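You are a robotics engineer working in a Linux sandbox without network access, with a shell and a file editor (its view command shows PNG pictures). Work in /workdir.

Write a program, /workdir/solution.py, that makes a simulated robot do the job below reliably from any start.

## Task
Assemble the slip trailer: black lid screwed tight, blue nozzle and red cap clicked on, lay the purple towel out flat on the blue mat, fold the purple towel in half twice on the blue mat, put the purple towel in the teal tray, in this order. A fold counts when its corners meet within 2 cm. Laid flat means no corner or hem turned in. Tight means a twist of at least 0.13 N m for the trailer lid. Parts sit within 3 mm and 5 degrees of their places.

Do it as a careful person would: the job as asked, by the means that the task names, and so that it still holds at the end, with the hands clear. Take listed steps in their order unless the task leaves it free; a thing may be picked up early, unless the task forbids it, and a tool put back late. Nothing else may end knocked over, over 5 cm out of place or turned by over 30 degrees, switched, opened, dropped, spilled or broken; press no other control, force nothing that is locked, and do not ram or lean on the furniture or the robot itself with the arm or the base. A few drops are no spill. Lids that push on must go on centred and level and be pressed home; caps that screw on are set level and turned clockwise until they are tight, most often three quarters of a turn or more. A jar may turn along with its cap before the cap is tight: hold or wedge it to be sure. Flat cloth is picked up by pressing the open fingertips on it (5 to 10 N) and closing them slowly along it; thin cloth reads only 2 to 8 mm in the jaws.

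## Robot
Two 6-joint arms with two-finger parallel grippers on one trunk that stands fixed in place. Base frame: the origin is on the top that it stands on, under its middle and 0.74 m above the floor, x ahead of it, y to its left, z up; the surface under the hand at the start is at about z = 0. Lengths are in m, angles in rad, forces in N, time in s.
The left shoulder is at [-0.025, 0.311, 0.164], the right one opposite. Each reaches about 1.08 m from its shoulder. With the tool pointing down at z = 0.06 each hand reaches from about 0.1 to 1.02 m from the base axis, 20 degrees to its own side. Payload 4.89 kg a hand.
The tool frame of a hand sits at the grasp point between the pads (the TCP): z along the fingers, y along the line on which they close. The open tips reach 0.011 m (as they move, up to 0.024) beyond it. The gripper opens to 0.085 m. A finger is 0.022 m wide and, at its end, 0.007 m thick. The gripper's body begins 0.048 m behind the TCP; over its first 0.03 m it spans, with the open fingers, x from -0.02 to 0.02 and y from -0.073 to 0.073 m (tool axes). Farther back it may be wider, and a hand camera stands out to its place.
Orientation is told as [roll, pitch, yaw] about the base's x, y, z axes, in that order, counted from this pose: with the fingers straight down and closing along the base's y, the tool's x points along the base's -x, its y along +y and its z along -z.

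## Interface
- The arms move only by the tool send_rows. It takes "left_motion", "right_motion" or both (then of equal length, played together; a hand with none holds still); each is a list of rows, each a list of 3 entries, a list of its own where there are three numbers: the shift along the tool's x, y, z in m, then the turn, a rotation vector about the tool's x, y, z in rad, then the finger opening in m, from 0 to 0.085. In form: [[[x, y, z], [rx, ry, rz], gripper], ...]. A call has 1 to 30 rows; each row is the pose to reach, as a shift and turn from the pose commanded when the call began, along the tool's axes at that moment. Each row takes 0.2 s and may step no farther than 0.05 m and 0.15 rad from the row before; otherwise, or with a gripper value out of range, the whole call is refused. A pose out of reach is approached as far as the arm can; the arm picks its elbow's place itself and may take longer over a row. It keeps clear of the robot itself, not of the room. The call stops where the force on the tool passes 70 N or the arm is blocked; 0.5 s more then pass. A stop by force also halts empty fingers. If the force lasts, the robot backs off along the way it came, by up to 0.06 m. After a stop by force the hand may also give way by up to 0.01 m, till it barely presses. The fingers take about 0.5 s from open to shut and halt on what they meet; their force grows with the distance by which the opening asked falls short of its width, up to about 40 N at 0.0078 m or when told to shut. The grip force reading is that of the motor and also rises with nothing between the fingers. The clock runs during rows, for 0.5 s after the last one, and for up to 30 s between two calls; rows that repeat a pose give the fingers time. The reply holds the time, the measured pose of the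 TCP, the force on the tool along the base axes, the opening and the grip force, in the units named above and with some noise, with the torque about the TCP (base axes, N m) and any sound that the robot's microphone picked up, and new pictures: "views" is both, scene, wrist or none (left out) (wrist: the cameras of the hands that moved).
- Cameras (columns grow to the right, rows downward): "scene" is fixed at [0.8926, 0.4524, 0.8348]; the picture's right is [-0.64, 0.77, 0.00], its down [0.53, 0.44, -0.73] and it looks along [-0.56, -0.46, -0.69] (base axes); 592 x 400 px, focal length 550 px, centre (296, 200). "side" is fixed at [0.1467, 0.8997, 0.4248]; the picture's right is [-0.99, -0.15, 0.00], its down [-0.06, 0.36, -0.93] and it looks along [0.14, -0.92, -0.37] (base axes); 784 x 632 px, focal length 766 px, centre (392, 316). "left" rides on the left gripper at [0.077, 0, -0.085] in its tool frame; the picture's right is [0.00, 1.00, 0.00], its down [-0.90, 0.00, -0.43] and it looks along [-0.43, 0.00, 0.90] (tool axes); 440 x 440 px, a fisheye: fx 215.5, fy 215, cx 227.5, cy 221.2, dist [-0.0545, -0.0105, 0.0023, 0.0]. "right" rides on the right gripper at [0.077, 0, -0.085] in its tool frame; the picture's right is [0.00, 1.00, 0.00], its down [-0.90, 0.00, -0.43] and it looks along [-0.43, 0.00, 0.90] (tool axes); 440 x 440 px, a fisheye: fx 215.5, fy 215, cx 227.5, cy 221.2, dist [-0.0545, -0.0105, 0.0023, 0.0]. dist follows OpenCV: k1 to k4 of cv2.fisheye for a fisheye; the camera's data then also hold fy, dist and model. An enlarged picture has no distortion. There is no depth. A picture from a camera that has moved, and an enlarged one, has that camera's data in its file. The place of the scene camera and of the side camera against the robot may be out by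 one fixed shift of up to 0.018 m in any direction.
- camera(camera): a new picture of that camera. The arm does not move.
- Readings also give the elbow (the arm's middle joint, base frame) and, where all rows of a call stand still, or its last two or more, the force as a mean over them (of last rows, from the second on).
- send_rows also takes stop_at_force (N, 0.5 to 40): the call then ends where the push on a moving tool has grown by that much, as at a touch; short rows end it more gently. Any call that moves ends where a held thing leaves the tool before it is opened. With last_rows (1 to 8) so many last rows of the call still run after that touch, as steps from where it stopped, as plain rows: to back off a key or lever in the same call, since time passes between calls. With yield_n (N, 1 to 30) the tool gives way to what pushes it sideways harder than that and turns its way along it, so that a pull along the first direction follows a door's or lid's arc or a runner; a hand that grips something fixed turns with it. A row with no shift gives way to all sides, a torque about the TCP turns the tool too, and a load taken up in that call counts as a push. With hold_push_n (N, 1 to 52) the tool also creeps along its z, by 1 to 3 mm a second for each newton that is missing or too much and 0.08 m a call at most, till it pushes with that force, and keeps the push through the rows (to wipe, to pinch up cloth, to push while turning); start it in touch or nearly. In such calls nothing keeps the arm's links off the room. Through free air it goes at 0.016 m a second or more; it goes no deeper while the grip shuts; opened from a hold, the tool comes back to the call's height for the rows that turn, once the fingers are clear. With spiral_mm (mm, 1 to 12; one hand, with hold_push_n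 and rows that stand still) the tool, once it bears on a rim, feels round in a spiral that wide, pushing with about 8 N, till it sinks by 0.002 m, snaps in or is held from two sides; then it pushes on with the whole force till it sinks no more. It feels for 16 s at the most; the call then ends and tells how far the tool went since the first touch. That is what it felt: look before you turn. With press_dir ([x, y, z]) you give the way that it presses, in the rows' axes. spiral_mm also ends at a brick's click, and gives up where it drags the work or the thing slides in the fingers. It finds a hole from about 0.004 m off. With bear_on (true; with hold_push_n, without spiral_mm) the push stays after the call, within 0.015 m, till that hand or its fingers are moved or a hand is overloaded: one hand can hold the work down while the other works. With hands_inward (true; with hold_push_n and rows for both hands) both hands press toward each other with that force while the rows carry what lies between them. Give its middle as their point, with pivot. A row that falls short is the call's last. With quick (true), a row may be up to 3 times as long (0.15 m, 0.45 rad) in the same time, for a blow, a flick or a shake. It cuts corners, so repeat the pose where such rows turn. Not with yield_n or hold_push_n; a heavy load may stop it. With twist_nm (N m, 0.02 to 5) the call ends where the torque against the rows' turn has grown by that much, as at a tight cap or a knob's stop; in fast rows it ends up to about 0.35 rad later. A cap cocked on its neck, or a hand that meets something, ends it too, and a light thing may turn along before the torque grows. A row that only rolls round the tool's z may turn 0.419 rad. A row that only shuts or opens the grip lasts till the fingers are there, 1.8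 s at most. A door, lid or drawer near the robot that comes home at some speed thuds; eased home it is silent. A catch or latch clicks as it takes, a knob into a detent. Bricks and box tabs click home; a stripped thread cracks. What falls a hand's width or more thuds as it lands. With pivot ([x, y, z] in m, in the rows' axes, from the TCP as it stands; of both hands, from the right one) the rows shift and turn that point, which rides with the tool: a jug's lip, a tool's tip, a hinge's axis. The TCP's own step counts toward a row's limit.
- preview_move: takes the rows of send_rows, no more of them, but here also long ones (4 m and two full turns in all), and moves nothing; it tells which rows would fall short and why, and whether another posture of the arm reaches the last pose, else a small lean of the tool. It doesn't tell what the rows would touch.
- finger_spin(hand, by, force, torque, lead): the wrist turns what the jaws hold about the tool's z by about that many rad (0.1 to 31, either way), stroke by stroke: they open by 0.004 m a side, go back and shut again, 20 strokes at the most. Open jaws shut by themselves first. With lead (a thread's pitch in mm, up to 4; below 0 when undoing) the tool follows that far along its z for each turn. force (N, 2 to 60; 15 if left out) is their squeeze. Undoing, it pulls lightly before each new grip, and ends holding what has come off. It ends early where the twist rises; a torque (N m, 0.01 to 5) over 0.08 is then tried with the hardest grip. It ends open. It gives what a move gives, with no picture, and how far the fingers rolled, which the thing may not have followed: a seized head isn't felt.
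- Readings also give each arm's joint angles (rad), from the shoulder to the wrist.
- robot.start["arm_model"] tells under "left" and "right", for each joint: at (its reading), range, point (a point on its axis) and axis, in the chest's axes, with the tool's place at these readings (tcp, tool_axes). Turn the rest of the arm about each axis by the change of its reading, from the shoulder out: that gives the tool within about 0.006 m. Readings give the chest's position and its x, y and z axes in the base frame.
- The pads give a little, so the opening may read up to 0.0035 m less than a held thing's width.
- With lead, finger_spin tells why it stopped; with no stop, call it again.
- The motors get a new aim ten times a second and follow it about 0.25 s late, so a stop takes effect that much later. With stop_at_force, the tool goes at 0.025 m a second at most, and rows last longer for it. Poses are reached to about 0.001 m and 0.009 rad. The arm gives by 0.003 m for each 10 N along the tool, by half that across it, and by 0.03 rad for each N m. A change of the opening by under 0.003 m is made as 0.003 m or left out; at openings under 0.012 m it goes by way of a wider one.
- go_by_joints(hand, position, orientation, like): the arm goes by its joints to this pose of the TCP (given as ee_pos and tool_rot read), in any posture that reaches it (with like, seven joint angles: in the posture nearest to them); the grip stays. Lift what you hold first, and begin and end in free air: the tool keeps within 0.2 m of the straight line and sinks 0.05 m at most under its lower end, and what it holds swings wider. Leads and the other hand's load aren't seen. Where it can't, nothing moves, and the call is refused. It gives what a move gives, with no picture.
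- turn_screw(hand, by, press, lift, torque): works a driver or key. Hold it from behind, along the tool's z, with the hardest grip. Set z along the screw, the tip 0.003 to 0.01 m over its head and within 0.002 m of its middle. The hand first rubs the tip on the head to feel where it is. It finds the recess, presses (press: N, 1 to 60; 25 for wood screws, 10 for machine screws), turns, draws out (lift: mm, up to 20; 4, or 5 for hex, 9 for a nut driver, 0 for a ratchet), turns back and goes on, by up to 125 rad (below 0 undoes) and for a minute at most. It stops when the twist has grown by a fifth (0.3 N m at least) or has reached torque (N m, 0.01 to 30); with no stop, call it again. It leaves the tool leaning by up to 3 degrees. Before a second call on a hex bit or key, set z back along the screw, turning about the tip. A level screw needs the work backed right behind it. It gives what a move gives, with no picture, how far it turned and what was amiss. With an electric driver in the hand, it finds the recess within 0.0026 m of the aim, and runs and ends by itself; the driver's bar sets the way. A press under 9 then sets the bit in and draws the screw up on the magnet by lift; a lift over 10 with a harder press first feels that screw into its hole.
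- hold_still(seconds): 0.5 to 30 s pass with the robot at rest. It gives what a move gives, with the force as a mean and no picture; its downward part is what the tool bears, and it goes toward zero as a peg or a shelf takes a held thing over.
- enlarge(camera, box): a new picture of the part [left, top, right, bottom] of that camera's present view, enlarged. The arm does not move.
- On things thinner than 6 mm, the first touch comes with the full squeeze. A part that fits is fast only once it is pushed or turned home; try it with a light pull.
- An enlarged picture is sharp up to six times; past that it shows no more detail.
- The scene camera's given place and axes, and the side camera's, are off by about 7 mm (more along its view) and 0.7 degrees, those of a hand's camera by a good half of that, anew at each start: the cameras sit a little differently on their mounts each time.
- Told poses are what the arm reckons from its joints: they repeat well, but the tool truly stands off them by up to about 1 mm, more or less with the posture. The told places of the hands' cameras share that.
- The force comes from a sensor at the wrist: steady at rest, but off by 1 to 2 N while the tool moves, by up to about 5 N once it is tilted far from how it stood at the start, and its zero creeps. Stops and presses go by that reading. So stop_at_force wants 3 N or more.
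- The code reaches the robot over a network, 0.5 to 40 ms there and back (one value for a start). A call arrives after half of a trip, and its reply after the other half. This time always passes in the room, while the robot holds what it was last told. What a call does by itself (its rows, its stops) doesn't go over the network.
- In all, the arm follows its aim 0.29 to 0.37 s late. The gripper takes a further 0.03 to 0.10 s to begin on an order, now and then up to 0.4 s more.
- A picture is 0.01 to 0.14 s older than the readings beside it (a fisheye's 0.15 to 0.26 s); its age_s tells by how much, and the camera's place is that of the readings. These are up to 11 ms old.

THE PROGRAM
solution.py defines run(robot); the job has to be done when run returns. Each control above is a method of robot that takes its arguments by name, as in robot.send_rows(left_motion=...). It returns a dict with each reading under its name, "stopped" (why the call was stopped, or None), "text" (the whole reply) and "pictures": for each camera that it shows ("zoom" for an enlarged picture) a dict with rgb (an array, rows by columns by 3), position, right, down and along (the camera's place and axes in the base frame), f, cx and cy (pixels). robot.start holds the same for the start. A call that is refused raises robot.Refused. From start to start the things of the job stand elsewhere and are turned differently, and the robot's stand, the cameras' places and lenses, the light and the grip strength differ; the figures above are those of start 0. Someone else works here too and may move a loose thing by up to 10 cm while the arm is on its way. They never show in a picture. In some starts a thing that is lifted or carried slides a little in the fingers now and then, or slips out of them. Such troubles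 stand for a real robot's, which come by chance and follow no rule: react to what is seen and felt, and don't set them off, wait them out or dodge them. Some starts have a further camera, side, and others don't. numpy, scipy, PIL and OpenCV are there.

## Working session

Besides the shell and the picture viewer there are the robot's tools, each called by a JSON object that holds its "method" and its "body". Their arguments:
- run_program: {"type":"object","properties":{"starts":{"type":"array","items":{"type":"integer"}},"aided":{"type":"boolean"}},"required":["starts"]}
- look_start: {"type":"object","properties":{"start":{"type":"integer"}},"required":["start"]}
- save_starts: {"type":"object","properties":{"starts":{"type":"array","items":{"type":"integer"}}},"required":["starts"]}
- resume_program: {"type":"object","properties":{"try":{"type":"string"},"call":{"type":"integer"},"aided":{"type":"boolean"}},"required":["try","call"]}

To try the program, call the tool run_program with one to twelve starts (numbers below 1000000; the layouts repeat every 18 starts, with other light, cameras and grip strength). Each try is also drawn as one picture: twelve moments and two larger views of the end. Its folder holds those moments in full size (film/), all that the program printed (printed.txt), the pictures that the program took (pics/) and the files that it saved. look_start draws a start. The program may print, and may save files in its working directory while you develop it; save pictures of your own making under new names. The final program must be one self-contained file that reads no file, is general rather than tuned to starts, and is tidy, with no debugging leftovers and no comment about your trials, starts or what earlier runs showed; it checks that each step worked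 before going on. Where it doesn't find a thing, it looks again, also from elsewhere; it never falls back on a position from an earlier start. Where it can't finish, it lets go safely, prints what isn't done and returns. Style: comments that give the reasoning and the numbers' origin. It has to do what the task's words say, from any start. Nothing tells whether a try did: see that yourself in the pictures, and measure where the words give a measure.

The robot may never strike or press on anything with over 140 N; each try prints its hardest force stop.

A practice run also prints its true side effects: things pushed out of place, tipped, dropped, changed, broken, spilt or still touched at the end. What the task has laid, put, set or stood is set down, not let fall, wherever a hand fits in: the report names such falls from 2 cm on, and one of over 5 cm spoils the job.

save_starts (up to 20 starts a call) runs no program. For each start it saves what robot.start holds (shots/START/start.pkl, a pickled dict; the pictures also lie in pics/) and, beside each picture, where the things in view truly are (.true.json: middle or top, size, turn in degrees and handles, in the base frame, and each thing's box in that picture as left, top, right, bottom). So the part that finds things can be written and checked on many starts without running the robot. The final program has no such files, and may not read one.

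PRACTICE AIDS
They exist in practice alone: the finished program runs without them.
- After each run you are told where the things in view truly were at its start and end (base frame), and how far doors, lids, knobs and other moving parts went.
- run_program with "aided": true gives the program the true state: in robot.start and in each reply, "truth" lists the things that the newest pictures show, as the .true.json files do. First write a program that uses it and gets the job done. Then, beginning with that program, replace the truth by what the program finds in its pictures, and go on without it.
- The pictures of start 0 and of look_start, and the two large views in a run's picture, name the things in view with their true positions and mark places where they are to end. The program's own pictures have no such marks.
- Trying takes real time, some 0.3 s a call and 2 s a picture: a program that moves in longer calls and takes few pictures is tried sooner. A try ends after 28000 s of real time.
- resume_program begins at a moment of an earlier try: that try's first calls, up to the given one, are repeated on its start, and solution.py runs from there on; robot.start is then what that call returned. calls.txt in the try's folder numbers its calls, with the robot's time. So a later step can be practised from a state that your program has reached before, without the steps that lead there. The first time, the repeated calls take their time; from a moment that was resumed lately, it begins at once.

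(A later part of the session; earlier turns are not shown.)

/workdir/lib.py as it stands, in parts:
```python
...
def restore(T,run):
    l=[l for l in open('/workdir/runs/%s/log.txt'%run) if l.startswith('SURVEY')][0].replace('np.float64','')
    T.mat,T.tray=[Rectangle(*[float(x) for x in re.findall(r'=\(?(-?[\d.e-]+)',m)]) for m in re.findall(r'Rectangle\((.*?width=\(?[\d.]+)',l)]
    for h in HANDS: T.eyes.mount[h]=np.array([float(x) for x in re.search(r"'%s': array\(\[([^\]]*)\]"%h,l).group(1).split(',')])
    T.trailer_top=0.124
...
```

{"method": "run_program", "body": {"starts": [90,91,92,93,94,95,96,97,98,99,100,105], "aided": true}}

```text
start 90: the program ran to its end; ended at 592 s after 330 calls; force stops 0; side effects: none; picture: runs/076_start90/film.png
truly, at the start (base frame, m): slip trailer bottle middle [0.543, -0.162, 0.042], turned 14.0 degrees; trailer lid middle [0.409, -0.198, 0.013], turned -108.0 degrees; trailer nozzle middle [0.233, -0.135, 0.007], turned -75.0 degrees; nozzle cap middle [0.278, -0.233, 0.008], turned 59.0 degrees; purple towel middle [0.3, 0.172, 0.021], its own corners [[0.219, 0.154, 0.003], [0.323, 0.248, 0.004], [0.432, 0.155, 0.003], [0.239, 0.074, 0.003]], 29% lying open; blue mat top [0.42, 0.125, 0.0], turned -90.0 degrees; teal tray top [0.489, -0.382, 0.004], turned -85.0 degrees; teal tray middle [0.489, -0.382, 0.02], turned 5.0 degrees
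truly, at the end (base frame, m): slip trailer bottle middle [0.541, -0.168, 0.042], turned -122.0 degrees; trailer lid middle [0.541, -0.168, 0.083], turned -177.0 degrees; trailer nozzle middle [0.541, -0.168, 0.103], turned -31.0 degrees; nozzle cap middle [0.541, -0.168, 0.115], turned -10.0 degrees; purple towel middle [0.461, -0.39, 0.016], its own corners [[0.567, -0.426, 0.027], [0.563, -0.444, 0.017], [0.565, -0.44, 0.012], [0.564, -0.433, 0.007]], 28% lying open; blue mat top [0.42, 0.125, 0.0], turned -90.0 degrees; teal tray top [0.489, -0.382, 0.004], turned -85.0 degrees; folded orange t-shirt middle [0.351, 0.55, 0.031], turned -89.0 degrees; folded orange t-shirt middle [0.35, 0.542, 0.01], turned -91.0 degrees; teal tray middle [0.489, -0.382, 0.02], turned 5.0 degrees; orange t-shirt middle [0.655, 0.575, 0.036], its own corners (two of the hem, then the upper outer ends) [[0.585, 0.573, 0.006], [0.647, 0.574, 0.006], [0.685, 0.479, 0.005], [0.598, 0.655, 0.009]], the middle of its top edge [0.74, 0.577, 0.007], 19% lying open; shirt basket middle [0.65, 0.57, 0.03], turned -90.0 degrees
truly, parts that move: clay scale tare button slides from 0 (shut) to 2 (open) mm: -0 at the start, -0 to -0 on the way, -0 at the end
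VARIANT last {'tries': 3, 'vary': {'twist': [0.12, 0.2, 0.25]}}
Done.

start 91: the program ran to its end; ended at 591 s after 330 calls; force stops 0; side effects: none; picture: runs/076_start91/film.png
truly, at the start (base frame, m): slip trailer bottle middle [0.511, -0.189, 0.042], turned -31.0 degrees; trailer lid middle [0.213, -0.176, 0.013], turned -91.0 degrees; trailer nozzle middle [0.337, -0.223, 0.007], turned -31.0 degrees; nozzle cap middle [0.248, -0.225, 0.008], turned 94.0 degrees; purple towel middle [0.25, 0.172, 0.021], its own corners [[0.169, 0.154, 0.003], [0.273, 0.248, 0.004], [0.382, 0.155, 0.003], [0.189, 0.074, 0.003]], 29% lying open; blue mat top [0.37, 0.125, 0.0], turned -90.0 degrees; teal tray top [0.42, -0.414, 0.004], turned -75.0 degrees; teal tray middle [0.42, -0.414, 0.02], turned 15.0 degrees; round sponge middle [0.82, -0.46, 0.134]; clay pat middle [0.81, -0.35, 0.134], turned -81.0 degrees; clay pat middle [0.81, -0.2, 0.134], turned -79.0 degrees; clay pat middle [0.81, -0.275, 0.134], turned -79.0 degrees
truly, at the end (base frame, m): slip trailer bottle middle [0.51, -0.191, 0.042], turned -165.0 degrees; trailer lid middle [0.51, -0.191, 0.083], turned 25.0 degrees; trailer nozzle middle [0.51, -0.191, 0.103], turned 7.0 degrees; nozzle cap middle [0.51, -0.191, 0.115], turned 23.0 degrees; purple towel middle [0.398, -0.422, 0.016], its own corners [[0.507, -0.441, 0.027], [0.509, -0.46, 0.019], [0.51, -0.453, 0.013], [0.507, -0.447, 0.007]], 28% lying open; blue mat top [0.37, 0.125, 0.0], turned -90.0 degrees; teal tray top [0.42, -0.414, 0.004], turned -75.0 degrees; folded orange t-shirt middle [0.301, 0.55, 0.031], turned -89.0 degrees; teal tray middle [0.42, -0.414, 0.02], turned 15.0 degrees; folded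 orange t-shirt middle [0.3, 0.542, 0.01], turned -91.0 degrees; orange t-shirt middle [0.605, 0.575, 0.036], its own corners (two of the hem, then the upper outer ends) [[0.535, 0.573, 0.006], [0.597, 0.574, 0.006], [0.635, 0.479, 0.005], [0.548, 0.655, 0.009]], the middle of its top edge [0.69, 0.577, 0.007], 19% lying open; shirt basket middle [0.6, 0.57, 0.03], turned -90.0 degrees; round sponge middle [0.82, -0.46, 0.134]; clay pat middle [0.81, -0.35, 0.134], turned -81.0 degrees
truly, parts that move: clay scale tare button slides from 0 (shut) to 2 (open) mm: -0 at the start, -0 to -0 on the way, -0 at the end
VARIANT last {'tries': 3, 'vary': {'twist': [0.12, 0.2, 0.25]}}
Done.

start 92: the program ran to its end; ended at 615 s after 362 calls; force stops 0; side effects: none; picture: runs/076_start92/film.png
truly, at the start (base frame, m): slip trailer bottle middle [0.579, -0.176, 0.042], turned -90.0 degrees; trailer lid middle [0.358, -0.207, 0.013], turned -66.0 degrees; trailer nozzle middle [0.222, -0.265, 0.007], turned 170.0 degrees; nozzle cap middle [0.487, -0.168, 0.008], turned 136.0 degrees; purple towel middle [0.3, 0.172, 0.021], its own corners [[0.219, 0.154, 0.003], [0.323, 0.248, 0.004], [0.432, 0.155, 0.003], [0.239, 0.074, 0.003]], 29% lying open; blue mat top [0.42, 0.125, 0.0], turned -90.0 degrees; teal tray top [0.451, -0.405, 0.004], turned -76.0 degrees; round sponge middle [0.87, -0.46, 0.134]; teal tray middle [0.451, -0.405, 0.02], turned 14.0 degrees; clay pat middle [0.86, -0.2, 0.134], turned -79.0 degrees; clay pat middle [0.86, -0.275, 0.134], turned -79.0 degrees
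truly, at the end (base frame, m): slip trailer bottle middle [0.585, -0.18, 0.042], turned 137.0 degrees; trailer lid middle [0.585, -0.18, 0.083], turned 134.0 degrees; trailer nozzle middle [0.585, -0.18, 0.103], turned 14.0 degrees; nozzle cap middle [0.585, -0.18, 0.115], turned -10.0 degrees; purple towel middle [0.425, -0.418, 0.015], its own corners [[0.532, -0.439, 0.026], [0.536, -0.454, 0.022], [0.539, -0.45, 0.012], [0.533, -0.443, 0.007]], 28% lying open; blue mat top [0.42, 0.125, 0.0], turned -90.0 degrees; teal tray top [0.451, -0.405, 0.004], turned -76.0 degrees; folded orange t-shirt middle [0.351, 0.55, 0.031], turned -89.0 degrees; teal tray middle [0.451, -0.405, 0.02], turned 14.0 degrees; folded orange t-shirt middle [0.35, 0.542, 0.01], turned -91.0 degrees; orange t-shirt middle [0.655, 0.575, 0.036], its own corners (two of the hem, then the upper outer ends) [[0.585, 0.573, 0.006], [0.647, 0.574, 0.006], [0.685, 0.479, 0.005], [0.598, 0.655, 0.009]], the middle of its top edge [0.74, 0.577, 0.007], 19% lying open; shirt basket middle [0.65, 0.57, 0.03], turned -90.0 degrees
truly, parts that move: clay scale tare button slides from 0 (shut) to 2 (open) mm: -0 at the start, -0 to -0 on the way, -0 at the end
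VARIANT last {'tries': 3, 'vary': {'twist': [0.12, 0.2, 0.25]}}
Done.

start 93: the program ran to its end; ended at 591 s after 326 calls; force stops 0; side effects: none; picture: runs/076_start93/film.png
truly, at the start (base frame, m): slip trailer bottle middle [0.501, -0.186, 0.042], turned -41.0 degrees; trailer lid middle [0.402, -0.205, 0.013], turned 78.0 degrees; trailer nozzle middle [0.348, -0.168, 0.007], turned 51.0 degrees; nozzle cap middle [0.301, -0.201, 0.008], turned -13.0 degrees; purple towel middle [0.3, 0.172, 0.021], its own corners [[0.219, 0.154, 0.003], [0.323, 0.248, 0.004], [0.432, 0.155, 0.003], [0.239, 0.075, 0.003]], 29% lying open; blue mat top [0.42, 0.125, 0.0], turned -90.0 degrees; teal tray top [0.417, -0.397, 0.004], turned -77.0 degrees; teal tray middle [0.417, -0.397, 0.02], turned 13.0 degrees
truly, at the end (base frame, m): slip trailer bottle middle [0.5, -0.181, 0.042], turned -144.0 degrees; trailer lid middle [0.5, -0.181, 0.083], turned -7.0 degrees; trailer nozzle middle [0.5, -0.181, 0.103], turned -66.0 degrees; nozzle cap middle [0.5, -0.181, 0.115], turned -9.0 degrees; purple towel middle [0.391, -0.409, 0.015], its own corners [[0.501, -0.425, 0.025], [0.504, -0.442, 0.017], [0.501, -0.439, 0.012], [0.499, -0.434, 0.007]], 28% lying open; blue mat top [0.42, 0.125, 0.0], turned -90.0 degrees; teal tray top [0.417, -0.397, 0.004], turned -77.0 degrees; folded orange t-shirt middle [0.351, 0.55, 0.031], turned -89.0 degrees; teal tray middle [0.417, -0.397, 0.02], turned 13.0 degrees; folded orange t-shirt middle [0.35, 0.542, 0.01], turned -91.0 degrees; orange t-shirt middle [0.655, 0.575, 0.036], its own corners (two of the hem, then the upper outer ends) [[0.585, 0.573, 0.006], [0.646, 0.574, 0.006],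 [0.685, 0.479, 0.005], [0.598, 0.656, 0.009]], the middle of its top edge [0.74, 0.577, 0.007], 19% lying open; shirt basket middle [0.65, 0.57, 0.03], turned -90.0 degrees
truly, parts that move: clay scale tare button slides from 0 (shut) to 2 (open) mm: -0 at the start, -0 to -0 on the way, -0 at the end
VARIANT last {'tries': 3, 'vary': {'twist': [0.12, 0.2, 0.25]}}
Done.

start 94: the program ran to its end; ended at 630 s after 368 calls; force stops 0; side effects: none; picture: runs/076_start94/film.png
truly, at the start (base frame, m): slip trailer bottle middle [0.427, -0.225, 0.042], turned -122.0 degrees; trailer lid middle [0.155, -0.22, 0.013], turned -88.0 degrees; trailer nozzle middle [0.309, -0.231, 0.007], turned -28.0 degrees; nozzle cap middle [0.501, -0.227, 0.008], turned 64.0 degrees; purple towel middle [0.25, 0.122, 0.021], its own corners [[0.169, 0.104, 0.003], [0.273, 0.198, 0.004], [0.382, 0.105, 0.003], [0.189, 0.024, 0.003]], 29% lying open; blue mat top [0.37, 0.075, 0.0], turned -90.0 degrees; teal tray top [0.361, -0.448, 0.004], turned -101.0 degrees; teal tray middle [0.361, -0.448, 0.02], turned -11.0 degrees; round sponge middle [0.82, -0.51, 0.134]; clay pat middle [0.81, -0.4, 0.134], turned -81.0 degrees; clay pat middle [0.81, -0.25, 0.134], turned -79.0 degrees; clay pat middle [0.81, -0.325, 0.134], turned -79.0 degrees
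truly, at the end (base frame, m): slip trailer bottle middle [0.432, -0.217, 0.042], turned 141.0 degrees; trailer lid middle [0.432, -0.217, 0.083], turned 111.0 degrees; trailer nozzle middle [0.432, -0.217, 0.103], turned 6.0 degrees; nozzle cap middle [0.432, -0.217, 0.115], turned -97.0 degrees; purple towel middle [0.331, -0.446, 0.015], its own corners [[0.42, -0.509, 0.026], [0.417, -0.527, 0.021], [0.418, -0.526, 0.013], [0.416, -0.515, 0.007]], 28% lying open; blue mat top [0.37, 0.075, 0.0], turned -90.0 degrees; teal tray top [0.361, -0.448, 0.004], turned -101.0 degrees; folded orange t-shirt middle [0.301, 0.5, 0.031], turned -89.0 degrees; teal tray middle [0.361, -0.448, 0.02], turned -11.0 degrees; folded orange t-shirt middle [0.3, 0.492, 0.01], turned -91.0 degrees; orange t-shirt middle [0.605, 0.525, 0.036], its own corners (two of the hem, then the upper outer ends) [[0.535, 0.523, 0.006], [0.597, 0.524, 0.006], [0.635, 0.429, 0.005], [0.548, 0.605, 0.009]], the middle of its top edge [0.69, 0.527, 0.007], 19% lying open; shirt basket middle [0.6, 0.52, 0.03], turned -90.0 degrees; round sponge middle [0.82, -0.51, 0.134]; clay pat middle [0.81, -0.4, 0.134], turned -81.0 degrees; clay pat middle [0.81, -0.325, 0.134], turned -79.0 degrees
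truly, parts that move: clay scale tare button slides from 0 (shut) to 2 (open) mm: -0 at the start, -0 to -0 on the way, -0 at the end
VARIANT last {'tries': 3, 'vary': {'twist': [0.12, 0.2, 0.25]}}
Done.

start 95: the program ran to its end; ended at 176 s after 215 calls; force stops 0; side effects: none; picture: runs/076_start95/film.png
truly, at the start (base frame, m): slip trailer bottle middle [0.235, -0.223, 0.042], turned 10.0 degrees; trailer lid middle [0.553, -0.229, 0.013], turned -9.0 degrees; trailer nozzle middle [0.389, -0.249, 0.007], turned -22.0 degrees; nozzle cap middle [0.485, -0.272, 0.008], turned 161.0 degrees; purple towel middle [0.25, 0.122, 0.021], its own corners [[0.169, 0.104, 0.003], [0.273, 0.198, 0.004], [0.382, 0.105, 0.003], [0.189, 0.025, 0.003]], 29% lying open; blue mat top [0.37, 0.075, 0.0], turned -90.0 degrees; teal tray top [0.339, -0.437, 0.004], turned -84.0 degrees; teal tray middle [0.339, -0.437, 0.02], turned 6.0 degrees; clay pat middle [0.81, -0.25, 0.134], turned -79.0 degrees; clay pat middle [0.81, -0.325, 0.134], turned -79.0 degrees
truly, at the end (base frame, m): slip trailer bottle middle [0.235, -0.223, 0.042], turned 10.0 degrees; trailer lid middle [0.519, 0.31, 0.013], turned 70.0 degrees; trailer nozzle middle [0.389, -0.249, 0.007], turned -22.0 degrees; nozzle cap middle [0.485, -0.272, 0.008], turned 161.0 degrees; purple towel middle [0.25, 0.122, 0.021], its own corners [[0.169, 0.104, 0.003], [0.273, 0.198, 0.004], [0.382, 0.105, 0.003], [0.189, 0.025, 0.003]], 29% lying open; blue mat top [0.37, 0.075, 0.0], turned -90.0 degrees; teal tray top [0.339, -0.437, 0.004], turned -84.0 degrees; orange t-shirt middle [0.605, 0.525, 0.036], its own corners (two of the hem, then the upper outer ends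) [[0.535, 0.523, 0.006], [0.596, 0.524, 0.006], [0.635, 0.429, 0.005], [0.548, 0.606, 0.009]], the middle of its top edge [0.69, 0.527, 0.007], 19% lying open; shirt basket middle [0.6, 0.52, 0.03], turned -90.0 degrees; folded orange t-shirt middle [0.301, 0.5, 0.031], turned -89.0 degrees; folded orange t-shirt middle [0.3, 0.492, 0.01], turned -91.0 degrees
truly, parts that move: clay scale tare button slides from 0 (shut) to 2 (open) mm: -0 at the start, -0 to -0 on the way, -0 at the end
VARIANT last {'tries': 3, 'vary': {'twist': [0.12, 0.2, 0.25]}}
Mishap: a move ended early (stopped in row 9 (right hand): the held thing left the tool; the commanded pose is now the measured one).
Mishap: the fingers missed the bottle.
Mishap: the fingers missed the bottle.
Mishap: the fingers missed the bottle.
Mishap: the fingers missed the bottle.
Mishap: the fingers missed the bottle.
Not done (the fingers missed the bottle): screw the lid on; click the nozzle on; click the cap on; make room for the towel; lay the towel out, fold it twice and put it in the tray

start 96: the program ran to its end; ended at 683 s after 397 calls; force stops 0; side effects: none; picture: runs/076_start96/film.png
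truly, at the start (base frame, m): slip trailer bottle middle [0.625, -0.283, 0.042], turned 106.0 degrees; trailer lid middle [0.452, -0.262, 0.013], turned 144.0 degrees; trailer nozzle middle [0.363, -0.27, 0.007], turned 154.0 degrees; nozzle cap middle [0.515, -0.31, 0.008], turned 6.0 degrees; purple towel middle [0.3, 0.072, 0.021], its own corners [[0.219, 0.054, 0.003], [0.323, 0.148, 0.004], [0.432, 0.055, 0.003], [0.239, -0.026, 0.003]], 29% lying open; blue mat top [0.42, 0.025, 0.0], turned -90.0 degrees; teal tray top [0.343, -0.499, 0.004], turned -71.0 degrees; teal tray middle [0.343, -0.499, 0.02], turned 19.0 degrees; round sponge middle [0.87, -0.56, 0.134]; clay pat middle [0.86, -0.45, 0.134], turned -81.0 degrees; clay pat middle [0.86, -0.375, 0.134], turned -79.0 degrees
truly, at the end (base frame, m): slip trailer bottle middle [0.569, -0.254, 0.042], turned -29.0 degrees; trailer lid middle [0.569, -0.254, 0.083], turned 48.0 degrees; trailer nozzle middle [0.569, -0.254, 0.103], turned -13.0 degrees; nozzle cap middle [0.569, -0.254, 0.115], turned -11.0 degrees; purple towel middle [0.322, -0.51, 0.015], its own corners [[0.433, -0.519, 0.027], [0.435, -0.537, 0.016], [0.436, -0.532, 0.012], [0.434, -0.524, 0.007]], 28% lying open; blue mat top [0.42, 0.025, 0.0], turned -90.0 degrees; teal tray top [0.343, -0.499, 0.004], turned -71.0 degrees; folded orange t-shirt middle [0.351, 0.45, 0.031], turned -89.0 degrees; teal tray middle [0.343, -0.499, 0.02], turned 19.0 degrees; folded orange t-shirt middle [0.35, 0.442, 0.01], turned -91.0 degrees; orange t-shirt middle [0.655, 0.475, 0.036], its own corners (two of the hem, then the upper outer ends) [[0.585, 0.473, 0.006], [0.647, 0.474, 0.006], [0.685, 0.379, 0.005], [0.598, 0.555, 0.009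]], the middle of its top edge [0.74, 0.477, 0.007], 19% lying open; shirt basket middle [0.65, 0.47, 0.03], turned -90.0 degrees
truly, parts that move: clay scale tare button slides from 0 (shut) to 2 (open) mm: -0 at the start, -0 to -0 on the way, -0 at the end
VARIANT {'tries': 3, 'vary': {'twist': [0.12, 0.2, 0.25]}}
Mishap: a move ended early (stopped in row 6 (right hand): the held thing left the tool; the commanded pose is now the measured one).
Done.

start 97: the program ran to its end; ended at 625 s after 348 calls; force stops 0; side effects: none; picture: runs/076_start97/film.png
truly, at the start (base frame, m): slip trailer bottle middle [0.562, -0.212, 0.042], turned -61.0 degrees; trailer lid middle [0.438, -0.245, 0.013], turned -55.0 degrees; trailer nozzle middle [0.335, -0.245, 0.007], turned -90.0 degrees; nozzle cap middle [0.179, -0.233, 0.008], turned -171.0 degrees; purple towel middle [0.3, 0.122, 0.021], its own corners [[0.219, 0.104, 0.003], [0.323, 0.198, 0.004], [0.432, 0.105, 0.003], [0.239, 0.024, 0.003]], 29% lying open; blue mat top [0.42, 0.075, 0.0], turned -90.0 degrees; teal tray top [0.364, -0.431, 0.004], turned -101.0 degrees; teal tray middle [0.364, -0.431, 0.02], turned -11.0 degrees
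truly, at the end (base frame, m): slip trailer bottle middle [0.561, -0.222, 0.042], turned 163.0 degrees; trailer lid middle [0.561, -0.222, 0.083], turned -145.0 degrees; trailer nozzle middle [0.561, -0.222, 0.103], turned -13.0 degrees; nozzle cap middle [0.561, -0.222, 0.115], turned -45.0 degrees; purple towel middle [0.338, -0.431, 0.015], its own corners [[0.428, -0.492, 0.029], [0.426, -0.511, 0.019], [0.423, -0.514, 0.012], [0.42, -0.502, 0.007]], 28% lying open; blue mat top [0.42, 0.075, 0.0], turned -90.0 degrees; teal tray top [0.364, -0.431, 0.004], turned -101.0 degrees; folded orange t-shirt middle [0.351, 0.5, 0.031], turned -89.0 degrees; teal tray middle [0.364, -0.431, 0.02], turned -11.0 degrees; folded orange t-shirt middle [0.35, 0.492, 0.01], turned -91.0 degrees; orange t-shirt middle [0.655, 0.525, 0.036], its own corners (two of the hem, then the upper outer ends) [[0.585, 0.523, 0.006], [0.647, 0.524, 0.006], [0.685, 0.429, 0.005], [0.598, 0.605, 0.009]], the middle of its top edge [0.74, 0.527, 0.007], 19% lying open; shirt basket middle [0.65, 0.52, 0.03], turned -90.0 degrees
truly, parts that move: clay scale tare button slides from 0 (shut) to 2 (open) mm: -0 at the start, -0 to -0 on the way, -0 at the end
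VARIANT last {'tries': 3, 'vary': {'twist': [0.12, 0.2, 0.25]}}
Done.

start 98: the program ran to its end; ended at 651 s after 390 calls; force stops 0; side effects: none; picture: runs/076_start98/film.png
truly, at the start (base frame, m): slip trailer bottle middle [0.584, -0.116, 0.042], turned 92.0 degrees; trailer lid middle [0.16, -0.069, 0.013], turned 109.0 degrees; trailer nozzle middle [0.245, -0.153, 0.007], turned -60.0 degrees; nozzle cap middle [0.453, -0.114, 0.008], turned -153.0 degrees; purple towel middle [0.3, 0.222, 0.021], its own corners [[0.219, 0.204, 0.003], [0.323, 0.298, 0.004], [0.432, 0.205, 0.003], [0.239, 0.125, 0.003]], 29% lying open; blue mat top [0.42, 0.175, 0.0], turned -90.0 degrees; teal tray top [0.527, -0.344, 0.004], turned -116.0 degrees; teal tray middle [0.527, -0.344, 0.02], turned -26.0 degrees; round sponge middle [0.87, -0.41, 0.134]; clay pat middle [0.86, -0.3, 0.134], turned -81.0 degrees; clay pat middle [0.86, -0.15, 0.134], turned -79.0 degrees
truly, at the end (base frame, m): slip trailer bottle middle [0.564, -0.14, 0.042], turned -46.0 degrees; trailer lid middle [0.564, -0.14, 0.083], turned -34.0 degrees; trailer nozzle middle [0.564, -0.14, 0.103], turned 14.0 degrees; nozzle cap middle [0.564, -0.14, 0.115], turned -10.0 degrees; purple towel middle [0.497, -0.332, 0.016], its own corners [[0.562, -0.422, 0.026], [0.556, -0.433, 0.014], [0.548, -0.434, 0.009], [0.56, -0.422, 0.007]], 28% lying open; blue mat top [0.42, 0.175, 0.0], turned -90.0 degrees; teal tray top [0.527, -0.344, 0.004], turned -116.0 degrees; folded orange t-shirt middle [0.351, 0.6, 0.031], turned -89.0 degrees; folded orange t-shirt middle [0.35, 0.592, 0.01], turned -91.0 degrees; teal tray middle [0.527, -0.344, 0.02], turned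 -26.0 degrees; orange t-shirt middle [0.655, 0.625, 0.036], its own corners (two of the hem, then the upper outer ends) [[0.585, 0.623, 0.006], [0.646, 0.624, 0.006], [0.685, 0.529, 0.005], [0.598, 0.706, 0.009]], the middle of its top edge [0.74, 0.627, 0.007], 19% lying open; shirt basket middle [0.65, 0.62, 0.03], turned -90.0 degrees
truly, parts that move: clay scale tare button slides from 0 (shut) to 2 (open) mm: -0 at the start, -0 to -0 on the way, -0 at the end; tile press die tray slides from 0 (shut) to 115 (open) mm: 0 at the start, 0 to 0 on the way, 0 at the end
VARIANT last {'tries': 3, 'vary': {'twist': [0.12, 0.2, 0.25]}}
Mishap: the fingers missed the bottle.
Done.

start 99: the program ran to its end; ended at 700 s after 422 calls; force stops 0; side effects: none; picture: runs/076_start99/film.png
truly, at the start (base frame, m): slip trailer bottle middle [0.577, -0.177, 0.042], turned -120.0 degrees; trailer lid middle [0.484, -0.202, 0.013], turned 88.0 degrees; trailer nozzle middle [0.269, -0.23, 0.007], turned -109.0 degrees; nozzle cap middle [0.358, -0.189, 0.008], turned 177.0 degrees; purple towel middle [0.3, 0.172, 0.021], its own corners [[0.219, 0.154, 0.003], [0.323, 0.248, 0.004], [0.432, 0.155, 0.003], [0.239, 0.074, 0.003]], 29% lying open; blue mat top [0.42, 0.125, 0.0], turned -90.0 degrees; teal tray top [0.41, -0.389, 0.004], turned -88.0 degrees; teal tray middle [0.41, -0.389, 0.02], turned 2.0 degrees
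truly, at the end (base frame, m): slip trailer bottle middle [0.581, -0.173, 0.042], turned 106.0 degrees; trailer lid middle [0.581, -0.173, 0.083], turned -101.0 degrees; trailer nozzle middle [0.581, -0.173, 0.103], turned -30.0 degrees; nozzle cap middle [0.581, -0.173, 0.115], turned -9.0 degrees; purple towel middle [0.381, -0.389, 0.016], its own corners [[0.484, -0.431, 0.027], [0.484, -0.435, 0.017], [0.478, -0.454, 0.013], [0.482, -0.441, 0.007]], 27% lying open; blue mat top [0.42, 0.125, 0.0], turned -90.0 degrees; teal tray top [0.41, -0.389, 0.004], turned -88.0 degrees; folded orange t-shirt middle [0.351, 0.55, 0.031], turned -89.0 degrees; folded orange t-shirt middle [0.35, 0.542, 0.01], turned -91.0 degrees; teal tray middle [0.41, -0.389, 0.02], turned 2.0 degrees; orange t-shirt middle [0.655, 0.575, 0.036], its own corners (two of the hem, then the upper outer ends) [[0.585, 0.573, 0.006], [0.647, 0.574, 0.006], [0.685, 0.479, 0.005], [0.598, 0.655, 0.009]], the middle of its top edge [0.74, 0.577, 0.007], 19% lying open; shirt basket middle [0.65, 0.57, 0.03], turned -90.0 degrees
truly, parts that move: clay scale tare button slides from 0 (shut) to 2 (open) mm: -0 at the start, -0 to -0 on the way, -0 at the end
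VARIANT last {'tries': 3, 'vary': {'twist': [0.12, 0.2, 0.25]}}
Mishap: a move ended early (stopped in row 9 (right hand): the held thing left the tool; the commanded pose is now the measured one).
Done.

start 100: the program ran to its end; ended at 626 s after 360 calls; force stops 0; side effects: none; picture: runs/076_start100/film.png
truly, at the start (base frame, m): slip trailer bottle middle [0.557, -0.267, 0.042], turned -80.0 degrees; trailer lid middle [0.434, -0.293, 0.013], turned -106.0 degrees; trailer nozzle middle [0.37, -0.292, 0.007], turned -89.0 degrees; nozzle cap middle [0.268, -0.334, 0.008], turned -165.0 degrees; purple towel middle [0.25, 0.072, 0.021], its own corners [[0.169, 0.054, 0.003], [0.273, 0.148, 0.004], [0.382, 0.055, 0.003], [0.189, -0.025, 0.003]], 29% lying open; blue mat top [0.37, 0.025, 0.0], turned -90.0 degrees; teal tray top [0.316, -0.5, 0.004], turned -97.0 degrees; teal tray middle [0.316, -0.5, 0.02], turned -7.0 degrees
truly, at the end (base frame, m): slip trailer bottle middle [0.552, -0.27, 0.042], turned -167.0 degrees; trailer lid middle [0.552, -0.27, 0.083], turned 114.0 degrees; trailer nozzle middle [0.552, -0.27, 0.103], turned 33.0 degrees; nozzle cap middle [0.552, -0.27, 0.115], turned -13.0 degrees; purple towel middle [0.287, -0.502, 0.015], its own corners [[0.384, -0.555, 0.026], [0.38, -0.572, 0.018], [0.378, -0.572, 0.012], [0.379, -0.564, 0.007]], 28% lying open; blue mat top [0.37, 0.025, 0.0], turned -90.0 degrees; teal tray top [0.316, -0.5, 0.004], turned -97.0 degrees; folded orange t-shirt middle [0.301, 0.45, 0.031], turned -89.0 degrees; teal tray middle [0.316, -0.5, 0.02], turned -7.0 degrees; folded orange t-shirt middle [0.3, 0.442, 0.01], turned -91.0 degrees; orange t-shirt middle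 [0.605, 0.475, 0.036], its own corners (two of the hem, then the upper outer ends) [[0.535, 0.473, 0.006], [0.596, 0.474, 0.006], [0.635, 0.379, 0.005], [0.548, 0.556, 0.009]], the middle of its top edge [0.69, 0.477, 0.007], 19% lying open; shirt basket middle [0.6, 0.47, 0.03], turned -90.0 degrees; clay pat middle [0.81, -0.45, 0.134], turned -81.0 degrees; round sponge middle [0.82, -0.56, 0.134]; clay pat middle [0.81, -0.375, 0.134], turned -79.0 degrees
truly, parts that move: clay scale tare button slides from 0 (shut) to 2 (open) mm: -0 at the start, -0 to -0 on the way, -0 at the end
VARIANT last {'tries': 3, 'vary': {'twist': [0.12, 0.2, 0.25]}}
Mishap: the fingers missed the cap.
Done.

start 105: the program ran to its end; ended at 653 s after 373 calls; force stops 0; side effects: none; picture: runs/076_start105/film.png
truly, at the start (base frame, m): slip trailer bottle middle [0.119, -0.085, 0.042], turned -110.0 degrees; trailer lid middle [0.21, -0.16, 0.013], turned -161.0 degrees; trailer nozzle middle [0.499, -0.137, 0.007], turned -173.0 degrees; nozzle cap middle [0.309, -0.167, 0.008], turned 119.0 degrees; purple towel middle [0.25, 0.222, 0.021], its own corners [[0.169, 0.204, 0.003], [0.273, 0.298, 0.004], [0.382, 0.205, 0.003], [0.189, 0.124, 0.003]], 29% lying open; blue mat top [0.37, 0.175, 0.0], turned -90.0 degrees; teal tray top [0.315, -0.352, 0.004], turned -80.0 degrees; round sponge middle [0.82, -0.41, 0.134]; clay pat middle [0.81, -0.15, 0.134], turned -79.0 degrees; clay pat middle [0.81, -0.225, 0.134], turned -79.0 degrees; word stamp middle [0.79, -0.81, 0.149], turned -175.0 degrees; teal tray middle [0.315, -0.352, 0.02], turned 10.0 degrees; tile press die tray middle [0.92, -0.612, 0.141], slid to 0.0 (shut 0.0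, open 0.115)
truly, at the end (base frame, m): slip trailer bottle middle [0.122, -0.135, 0.042], turned 118.0 degrees; trailer lid middle [0.122, -0.135, 0.083], turned 170.0 degrees; trailer nozzle middle [0.122, -0.135, 0.103], turned 154.0 degrees; nozzle cap middle [0.122, -0.135, 0.115], turned -3.0 degrees; purple towel middle [0.289, -0.357, 0.016], its own corners [[0.392, -0.387, 0.027], [0.393, -0.408, 0.019], [0.398, -0.405, 0.008], [0.396, -0.39, 0.007]], 28% lying open; blue mat top [0.37, 0.175, 0.0], turned -90.0 degrees; teal tray top [0.315, -0.352, 0.004], turned -80.0 degrees; folded orange t-shirt middle [0.301, 0.6, 0.031], turned -89.0 degrees; folded orange t-shirt middle [0.3, 0.592, 0.01], turned -91.0 degrees; teal tray middle [0.315, -0.352, 0.02], turned 10.0 degrees; orange t-shirt middle [0.605, 0.625, 0.036], its own corners (two of the hem, then the upper outer ends) [[0.535, 0.623, 0.006], [0.597, 0.624, 0.006], [0.635, 0.529, 0.005], [0.548, 0.705, 0.009]], the middle of its top edge [0.69, 0.627, 0.007], 19% lying open; shirt basket middle [0.6, 0.62, 0.03], turned -90.0 degrees; round sponge middle [0.82, -0.41, 0.134]
truly, parts that move: tile press die tray slides from 0 (shut) to 115 (open) mm: 0 at the start, 0 to 0 on the way, 0 at the end; clay scale tare button slides from 0 (shut) to 2 (open) mm: -0 at the start, -0 to -0 on the way, -0 at the end
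VARIANT last {'tries': 3, 'vary': {'twist': [0.12, 0.2, 0.25]}}
Mishap: the fingers missed the lid.
Done.
```

```bash
cd /workdir; python3 an_cyc.py 076; cat lg.sh; grep -n -E "TROUBLE|SURVEY|ADDED" runs/076_start95/log.txt | cut -c1-400; grep -h TRAYCHK runs/076_*/log.txt | sed 's/np.float64//g' | sed -E 's/(\.[0-9]{4})[0-9]+/\1/g' | cut -c1-200
```

```text
90.0 0.2 t1 st16.0,17.0 i0123 o0.97 k17 |g47,47 s13 ov-7,-5 |11,16,-1/-4,-6,-2=17 |7,11,-7/0,-2,4=18 L172 
91.0 0.2 t1 st16.0,17.4 i0123 o0.98 k12 |g44,44 s10 ov-6,1 |9,15,-3/1,-3,1=18 |7,13,-6/1,-1,2=19 L167 
92.0 0.25 t1 st15.4,18.0 i0123 o0.98 k16 |g48,44 s11 ov8,5 |11,13,-2/6,4,-3=17 |8,11,-4/4,0,0=16 L176 
93.0 0.12 t1 st15.0,18.5 i0123 o0.99 k17 |g44,44 s12 ov-5,-2 |10,15,0/-1,-5,-2=16 |5,9,-8/1,3,4=17 L177 
94.0 0.25 t1 st15.0,19.0 i0123 o0.97 k14 |g45,45 s12 ov7,4 |12,11,-2/4,4,-1=15 |10,12,-7/4,3,3=18 L173 
96.0 0.2 t1 st16.4,18.0 i0123 o0.97 k18 |g48,48 s14 ov-8,-2 |12,16,-1/0,-6,0=18 |8,13,-5/-1,-3,1=18 L168 
97.0 0.25 t1 st15.0,21.4 i0123 o0.99 k17 |g43,43 s14 ov8,7 |13,10,-4/8,11,4=17 |11,8,-11/5,8,6=23 L173 
98.0 0.2 t1 st13.0,16.4 i0123 o0.97 k16 |g43,49 s18 ov4,-4 |17,13,3/-4,0,-8=17 |16,12,-1/-6,1,2=18 L176 
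99.0 0.25 t1 st18.0,20.4 i0123 o0.99 k20 |g45,45 s18 ov-6,-5 |17,2,-1/-5,0,3=20 |13,-6,-10/-5,2,2=24 L173 
100.0 0.25 t1 st14.4,17.4 i0123 o0.97 k16 |g49,49 s14 ov-12,-5 |12,15,0/-4,-6,-1=16 |8,8,-10/0,2,4=18 L168 
105.0 0.25 t1 st16.4,20.4 i0123 o0.99 k14 |g48,48 s12 ov5,5 |10,10,-7/6,7,4=17 |15,17,-4/-1,-6,-3=21 L176 
#!/bin/bash
# lg.sh RUN FROM TO : compact log lines for calls FROM..TO
awk -v a=$2 -v b=$3 '{ if ($1 ~ /^[0-9]+$/) n=$1; if (n>=a && n<=b && $2!="preview") print }' /workdir/runs/$1/log.txt | sed -e 's/; the commanded pose.*//' -e 's/stopped in row/row/' -e 's/(right hand): //' -e "s/'//g" -e 's/, /,/g' -e 's/0\./\./g' | cut -c1-${4:-190}
25:SURVEY Rectangle(x=np.float64(0.3706394029382159), y=np.float64(0.0773504529675739), yaw=np.float64(0.0008974582491535842), length=np.float64(0.47665931452337384), width=np.float64(0.5513259611048656)) Rectangle(x=0.339463472366333, y=-0.43190738558769226, yaw=0.10044626374219368, length=0.28588223457336426, width=0.2280760258436203) {'bottle': array([ 0.2401, -0.225 ,  0.042 ]), 'lid': array([
50:TROUBLE a move ended early (stopped in row 9 (right hand): the held thing left the tool; the commanded pose is now the measured one) 
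65:TROUBLE the fingers missed the bottle 
83:TROUBLE the fingers missed the bottle 
122:TROUBLE the fingers missed the bottle 
164:TROUBLE the fingers missed the bottle 
206:TROUBLE the fingers missed the bottle 
TRAYCHK Rectangle(x=0.3156, y=-0.4997, yaw=-0.1194, length=0.2875, width=0.2269) -0.0060 [-0.0336 -0.0006  0.    ]
TRAYCHK Rectangle(x=0.3144, y=-0.3504, yaw=0.1692, length=0.2901, width=0.2260) -0.0119 [-0.029  -0.0066  0.    ]
TRAYCHK Rectangle(x=0.4898, y=-0.3815, yaw=0.0929, length=0.2855, width=0.2263) -0.0084 [-0.0306 -0.0081  0.    ]
TRAYCHK Rectangle(x=0.4196, y=-0.4134, yaw=0.2627, length=0.2839, width=0.2245) -0.0174 [-0.0217 -0.0072  0.    ]
TRAYCHK Rectangle(x=0.4511, y=-0.4041, yaw=0.2374, length=0.2887, width=0.2276) -0.0112 [-0.0272 -0.0149  0.    ]
TRAYCHK Rectangle(x=0.4147, y=-0.3954, yaw=0.2324, length=0.2870, width=0.2261) -0.0111 [-0.0267 -0.0122  0.    ]
TRAYCHK Rectangle(x=0.3618, y=-0.4471, yaw=-0.1815, length=0.2855, width=0.2276) -0.0082 [-0.0309  0.0019  0.    ]
TRAYCHK Rectangle(x=0.3414, y=-0.4976, yaw=0.3412, length=0.2836, width=0.2240) -0.0102 [-0.0231 -0.014   0.    ]
TRAYCHK Rectangle(x=0.3640, y=-0.4315, yaw=-0.1963, length=0.2855, width=0.2258) -0.0136 [-0.0265  0.0026  0.    ]
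TRAYCHK Rectangle(x=0.5279, y=-0.3437, yaw=-0.4423, length=0.2859, width=0.2267) -0.0033 [-0.0342  0.0146  0.    ]
TRAYCHK Rectangle(x=0.4098, y=-0.3898, yaw=0.0397, length=0.2858, width=0.2263) -0.0087 [-0.0301 -0.0006  0.    ]
```

```bash
cd /workdir && cat fin/f_parts.py
```

```text
# ---------------------------------------------------------------------------------------------
# Finding and handling the loose parts
# ---------------------------------------------------------------------------------------------

# Where an upright part is gripped: the height of the fingertips over its foot, and its width there.
# The bottle is taken at the neck, or at the lid once that is on.
GRIP = {BOTTLE: (0.074, 0.035), LID: (0.003, 0.035), NOZZLE: (0.005, 0.0166), CAP: (0.008, 0.0137)}
PLAY = 0.016  # by which the fingers are wider than a part while they go down round it
COMPLIANCE = 0.00047  # m by which arm and pads give for each newton along the tool

# Standing a part up: it is picked with the wrist leaning toward its closed end, and put down with
# the wrist leaning 70 degrees the other way, where the gripper's body is 12 mm from the table.
# That leaves it 12 to 19 degrees from upright, and it topples only from 35 degrees on.
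PICK_LEAN = {LID: -0.14, NOZZLE: -0.30, CAP: -0.14}
PICK_STATION = {LID: 0.012, NOZZLE: 0.012, CAP: 0.015}  # of the pads' middle, from the open end
STAND_LEAN = math.radians(70)

YAWS = np.radians(np.arange(0, 360, 15))


def grip_pose(point, yaw, gaps, lean=0.0, roll=0.0, lowest=0.001):
    """The pose with `point` on the tool's axis and the fingertips' lowest corner at `lowest`."""
    R = leaning(toward(yaw), lean) @ leaning(left_of(toward(yaw)), roll) @ down(yaw)
    corner = min(fingertip(gap) * R[2, 2] - 0.011 * abs(R[2, 0]) - (gap / 2 + 0.007) * abs(R[2, 1])
                 for gap in gaps)
    return Pose(point + R[:, 2] * (lowest - corner - point[2]) / R[2, 2], R)


def gaps_for(shape):
    """The opening with which to go down round a part, and the one at which it is held."""
    return GRIP[shape][1] + PLAY, GRIP[shape][1]


def upright_grip(part, yaw, lean=0.0):
    height = part.base[2] + GRIP[part.shape][0]
    return grip_pose(flat(part.base) + (height + 0.008) * UP, yaw, gaps_for(part.shape), lean,
                     lowest=height)


def stand_up_grips(part):
    """A part on its head can be taken from any side; it takes two turns to come upright."""
    shape = part.shape
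    yaws = YAWS if part.axis[2] < -0.95 else [heading(-part.axis)]
    lean = PICK_LEAN[shape] if part.axis[2] > -0.5 else -0.3
    return [grip_pose(part.base + PICK_STATION[shape] * part.axis, yaw, gaps_for(shape), lean,
                      lowest=part.floor + 0.001) for yaw in yaws]


class Handler:
    """The right hand's work with loose parts."""

    def __init__(self, table):
        self.table, self.arms, self.eyes = table, table.arms, table.eyes
        self.held = None  # (part, pose of the hand), both as they were at the pick

    # -- looking --

    def examine(self, shape, point):
        """A close look at what may be the part; None if it is not."""
        table = self.table
        for _ in range(3):
            table.look_down(point, gap=OPEN)
            table.note_things(self.eyes.wide(RIGHT))
            part = self.fit(shape, point)
            if part:
                return self.orient_cap(part) if shape is CAP and part.upright else part
            if shape not in table.parts or norm(flat(table.parts[shape].centre - point)) < 0.015:
                return None
            point = flat(table.parts[shape].centre)  # it has been moved meanwhile
        return None

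    def fit(self, shape, point):
        view = self.eyes.close(RIGHT, flat(point) + 0.01 * UP, 0.045, wait=False)
        fits = [fit_part(view, shape, pixels, box, self.table.floor_at(box.centre))[0]
                for pixels, box in outlines(view, shape, self.table.mat, 0.01)]
        part, miss = min(fits, key=lambda fit: fit[1], default=(None, 1))
        say('fit', shape.name, part and (part.centre, part.axis), miss)
        # The right shape misses by about 0.2 mm, a wrong one by 1.5 mm or more.
        return part if miss < 0.0008 else None

    def orient_cap(self, cap):
        """A standing cap has the same outline either way up, but its open end shows a dark hole."""
        view = self.eyes.close(RIGHT, cap.centre, 0.03, wait=False)
        top = Part(CAP, cap.base + CAP.length * UP, -UP)
        rim = top.rings()[0] - top.base
        inner, outer = (np.median(sample(view.colours[2], view.project(top.base + share * rim)))
                        for share in (0.15, 0.78))
        return top if inner < 0.6 * outer else cap

    def find(self, shape):
        """The loose part, from a close look at each place where it may be."""
        for point in self.table.places(shape):
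            try:
                part = self.examine(shape, point)
            except OutOfReach:
                continue
            if part:
                self.table.parts[shape] = part
                return part
        raise Trouble(f"the {shape.name} is nowhere to be seen")

    # -- picking up and putting down --

    def pick(self, part, grips, gap=None):
        """Close on the part in the first of these poses that the arm can take."""
        arms, (wide, width) = self.arms, gaps_for(part.shape)
        gap = gap or wide
        hover = self.table.go((raised(grip, 0.03) for grip in grips), gap, part.shape, deeper=0.03)
        arms.settle(RIGHT, hover, 0.001)
        if arms.touch(RIGHT, arms.pose(RIGHT).p[2] - hover.p[2] + 0.027, force=5):
            raise Trouble(f"the fingers met something on the way down to the {part.shape.name}")
        arms.settle(RIGHT, raised(hover, -0.03))
        self.close(part.shape, gap)
        self.held = part, arms.pose(RIGHT)
        self.table.parts.pop(part.shape, None)

    def close(self, shape, gap):
        """In small steps, so that the pads do not flick a light part away."""
        width = GRIP[shape][1]
        self.arms.grip([RIGHT], *np.arange(gap - 0.004, width - 0.004, -0.0032), 0, 0)
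        if not 0.7 * width < self.arms.gap(RIGHT) < width + 0.01:
            raise Trouble(f"the fingers missed the {shape.name}")

    def unload(self):
        """Take the push off before the fingers open, or the hand would lurch down."""
        for _ in range(3):
            if self.arms.load(RIGHT) < 2.5:
                return
            self.arms.shift([RIGHT], COMPLIANCE * (self.arms.load(RIGHT) - 1) * UP, seconds=0.4)

    def let_go(self):
        self.unload()
        gaps = self.arms.gap(RIGHT) + vec(0.003, 0.006, 0.01, PLAY, PLAY)
        self.arms.grip([RIGHT], *np.minimum(gaps, OPEN))
        self.held = None

    def withdraw(self):
        self.arms.move({RIGHT: raised(backed(self.arms.pose(RIGHT), 0.045), 0.005)}, seconds=1.0)

    def put_down(self, options):
        """Set the held part on the table in the first (pose, part there) that can be reached."""
        arms, hovers = self.arms, [raised(pose, 0.025) for pose, _ in options]
        hover = self.table.go(hovers, deeper=0.02)
        there = next(there for (_, there), other in zip(options, hovers) if other is hover)
        arms.touch(RIGHT, 0.034, step=0.002)
        self.table.parts[there.shape] = there
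        self.let_go()
        self.withdraw()

    def spots(self, near, obstacles):
        """Places with room all round for the upright hand, the nearest to `near` first."""
        grid = [vec(x, y, 0) for x in np.arange(0.3, 0.62, 0.04) for y in np.arange(-0.3, 0.2, 0.04)]
        free = [spot for spot in grid if norm(flat(spot - SHOULDER)) > 0.33
                and abs(self.table.mat.outside(spot)) > 0.025 and not self.table.floor_at(spot)
                and (norm(obstacles[:, :2] - spot[:2]) - obstacles[:, 2]).min() > 0.09]
        return sorted(free, key=lambda spot: norm(spot - flat(near)))

    def effort(self, grip, pose):
        """A measure of the way from one pose to another, to choose the shortest."""
        return abs(arm_joints(RIGHT, pose) - arm_joints(RIGHT, grip)).max() + 3 * norm(pose.p - grip.p)

    def roomy_grips(self, part, grips, margin, obstacles=None):
        """Those of the grips that leave the hand this margin, the roomy and near ones first."""
        table = self.table
        obstacles = table.obstacles(part.shape) if obstacles is None else obstacles
        rooms = [table.room(grip, gaps_for(part.shape)[0], obstacles) for grip in grips]
        return best_first([(0.2 * table.joint_travel(grip) - 100 * min(room, 0.03), grip)
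                           for room, grip in zip(rooms, grips) if room > margin])

    def stand_up(self, part):
        table, shape = self.table, part.shape
        obstacles, gaps = table.obstacles(shape), gaps_for(shape)
        self.pick(part, self.roomy_grips(part, stand_up_grips(part), 0.012))
        options = []
        for spot, yaw in itertools.product(self.spots(part.centre, obstacles), YAWS):
            pose = grip_pose(spot + 0.011 * UP, yaw, gaps, STAND_LEAN)
            if table.room(pose, gaps[0], obstacles) > 0.025:
                there = shape.standing(*(pose.p + pose.R[:, 2] * fingertip(gaps[1]))[:2])
                options.append((self.effort(self.held[1], pose), (pose, there)))
        self.put_down(best_first(options))

    def pick_anyhow(self, part):
        """Pick a part where the hand is cramped, in a grip that only has to carry it."""
        shape, options = part.shape, []
        obstacles, (wide, width) = self.table.obstacles(shape), gaps_for(shape)
        leans = (0, -0.3, 0.3, -0.55, 0.55)
        if abs(part.axis[2]) > 0.95:
            standing = shape.standing(*part.base[:2], part.floor)
            grips = [(abs(lean), upright_grip(standing, yaw, lean), wide) for yaw in YAWS for lean in leans]
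        else:
            # Gripped askew, a round part turns in between the pads by itself.
            grips, thick = [], shape.heights[1]
            for end, skew, lean, roll in itertools.product((0, math.pi), (0, -0.3, 0.3, -0.55, 0.55),
                                                           leans, (0, -0.15, 0.15)):
                yaw = heading(part.axis) + end + skew
                gap = width + 0.012 + thick * abs(math.sin(skew))
                point = part.base + thick / 2 * part.axis - 0.01 * lean * toward(yaw)
                grips.append((abs(lean) + 1.5 * abs(skew) + 3 * abs(roll),
                              grip_pose(point, yaw, (gap, width), lean, roll, part.floor + 0.001), gap))
        for cost, pose, gap in grips:
            room = self.table.room(pose, gap, obstacles)
            if room > 0.002:
                cost += 0.03 * self.table.joint_travel(pose) - 50 * min(room, 0.015)
                options.append((cost, (pose, gap)))
        for grip, gap in best_first(options)[:30]:
            with contextlib.suppress(OutOfReach):
                square = unit(part.axis - (part.axis @ grip.R[:, 1]) * flat(grip.R[:, 1]))
                return self.pick(Part(shape, part.centre - square * shape.length / 2, square), [grip], gap)
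        raise Trouble(f"the {shape.name} lies where the hand cannot get at it")

    def set_aside(self):
        """Put the held part down as it was taken, at a place where the hand has room."""
        table, (part, grip) = self.table, self.held
        obstacles, options = table.obstacles(), []
        foot = flat(part.centre) + part.floor * UP
        for spot, yaw in itertools.product(self.spots(self.arms.pose(RIGHT).p, obstacles)[:25], YAWS):
            spin = turn(yaw * UP)
            pose = Pose(spot + spin @ (grip.p - foot), spin @ grip.R)
            there = Part(part.shape, spot + spin @ (part.base - foot), spin @ part.axis)
            if table.room(pose, gaps_for(part.shape)[0], obstacles) > 0.02 and (
                    abs(part.axis[2]) > 0.95 or self.roomy_grips(there, stand_up_grips(there), 0.025, obstacles)):
                options.append((self.effort(grip, pose), (pose, there)))
        self.put_down(best_first(options))

    def take_upright(self, shape):
        """Get the part into the upright hand, open end down."""
        for _ in range(6):
            part = self.find(shape)
            try:
                if part.upright:
                    return self.pick(part, self.roomy_grips(part, [upright_grip(part, yaw) for yaw in YAWS], 0.008))
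                self.stand_up(part)
            except OutOfReach:
                if not self.held:
                    self.pick_anyhow(part)
                self.set_aside()
        raise Trouble(f"the {shape.name} will not stand up")

    def free_hand(self):
        """After a mishap: set down what the fingers still hold, and take them clear."""
        self.arms.wait()
        if self.held and self.arms.gap(RIGHT) > 0.005:
            if self.held[0].shape is not BOTTLE:
                return self.set_aside()
            self.arms.touch(RIGHT, 0.012, step=0.002)
        self.let_go()
        self.withdraw()
```

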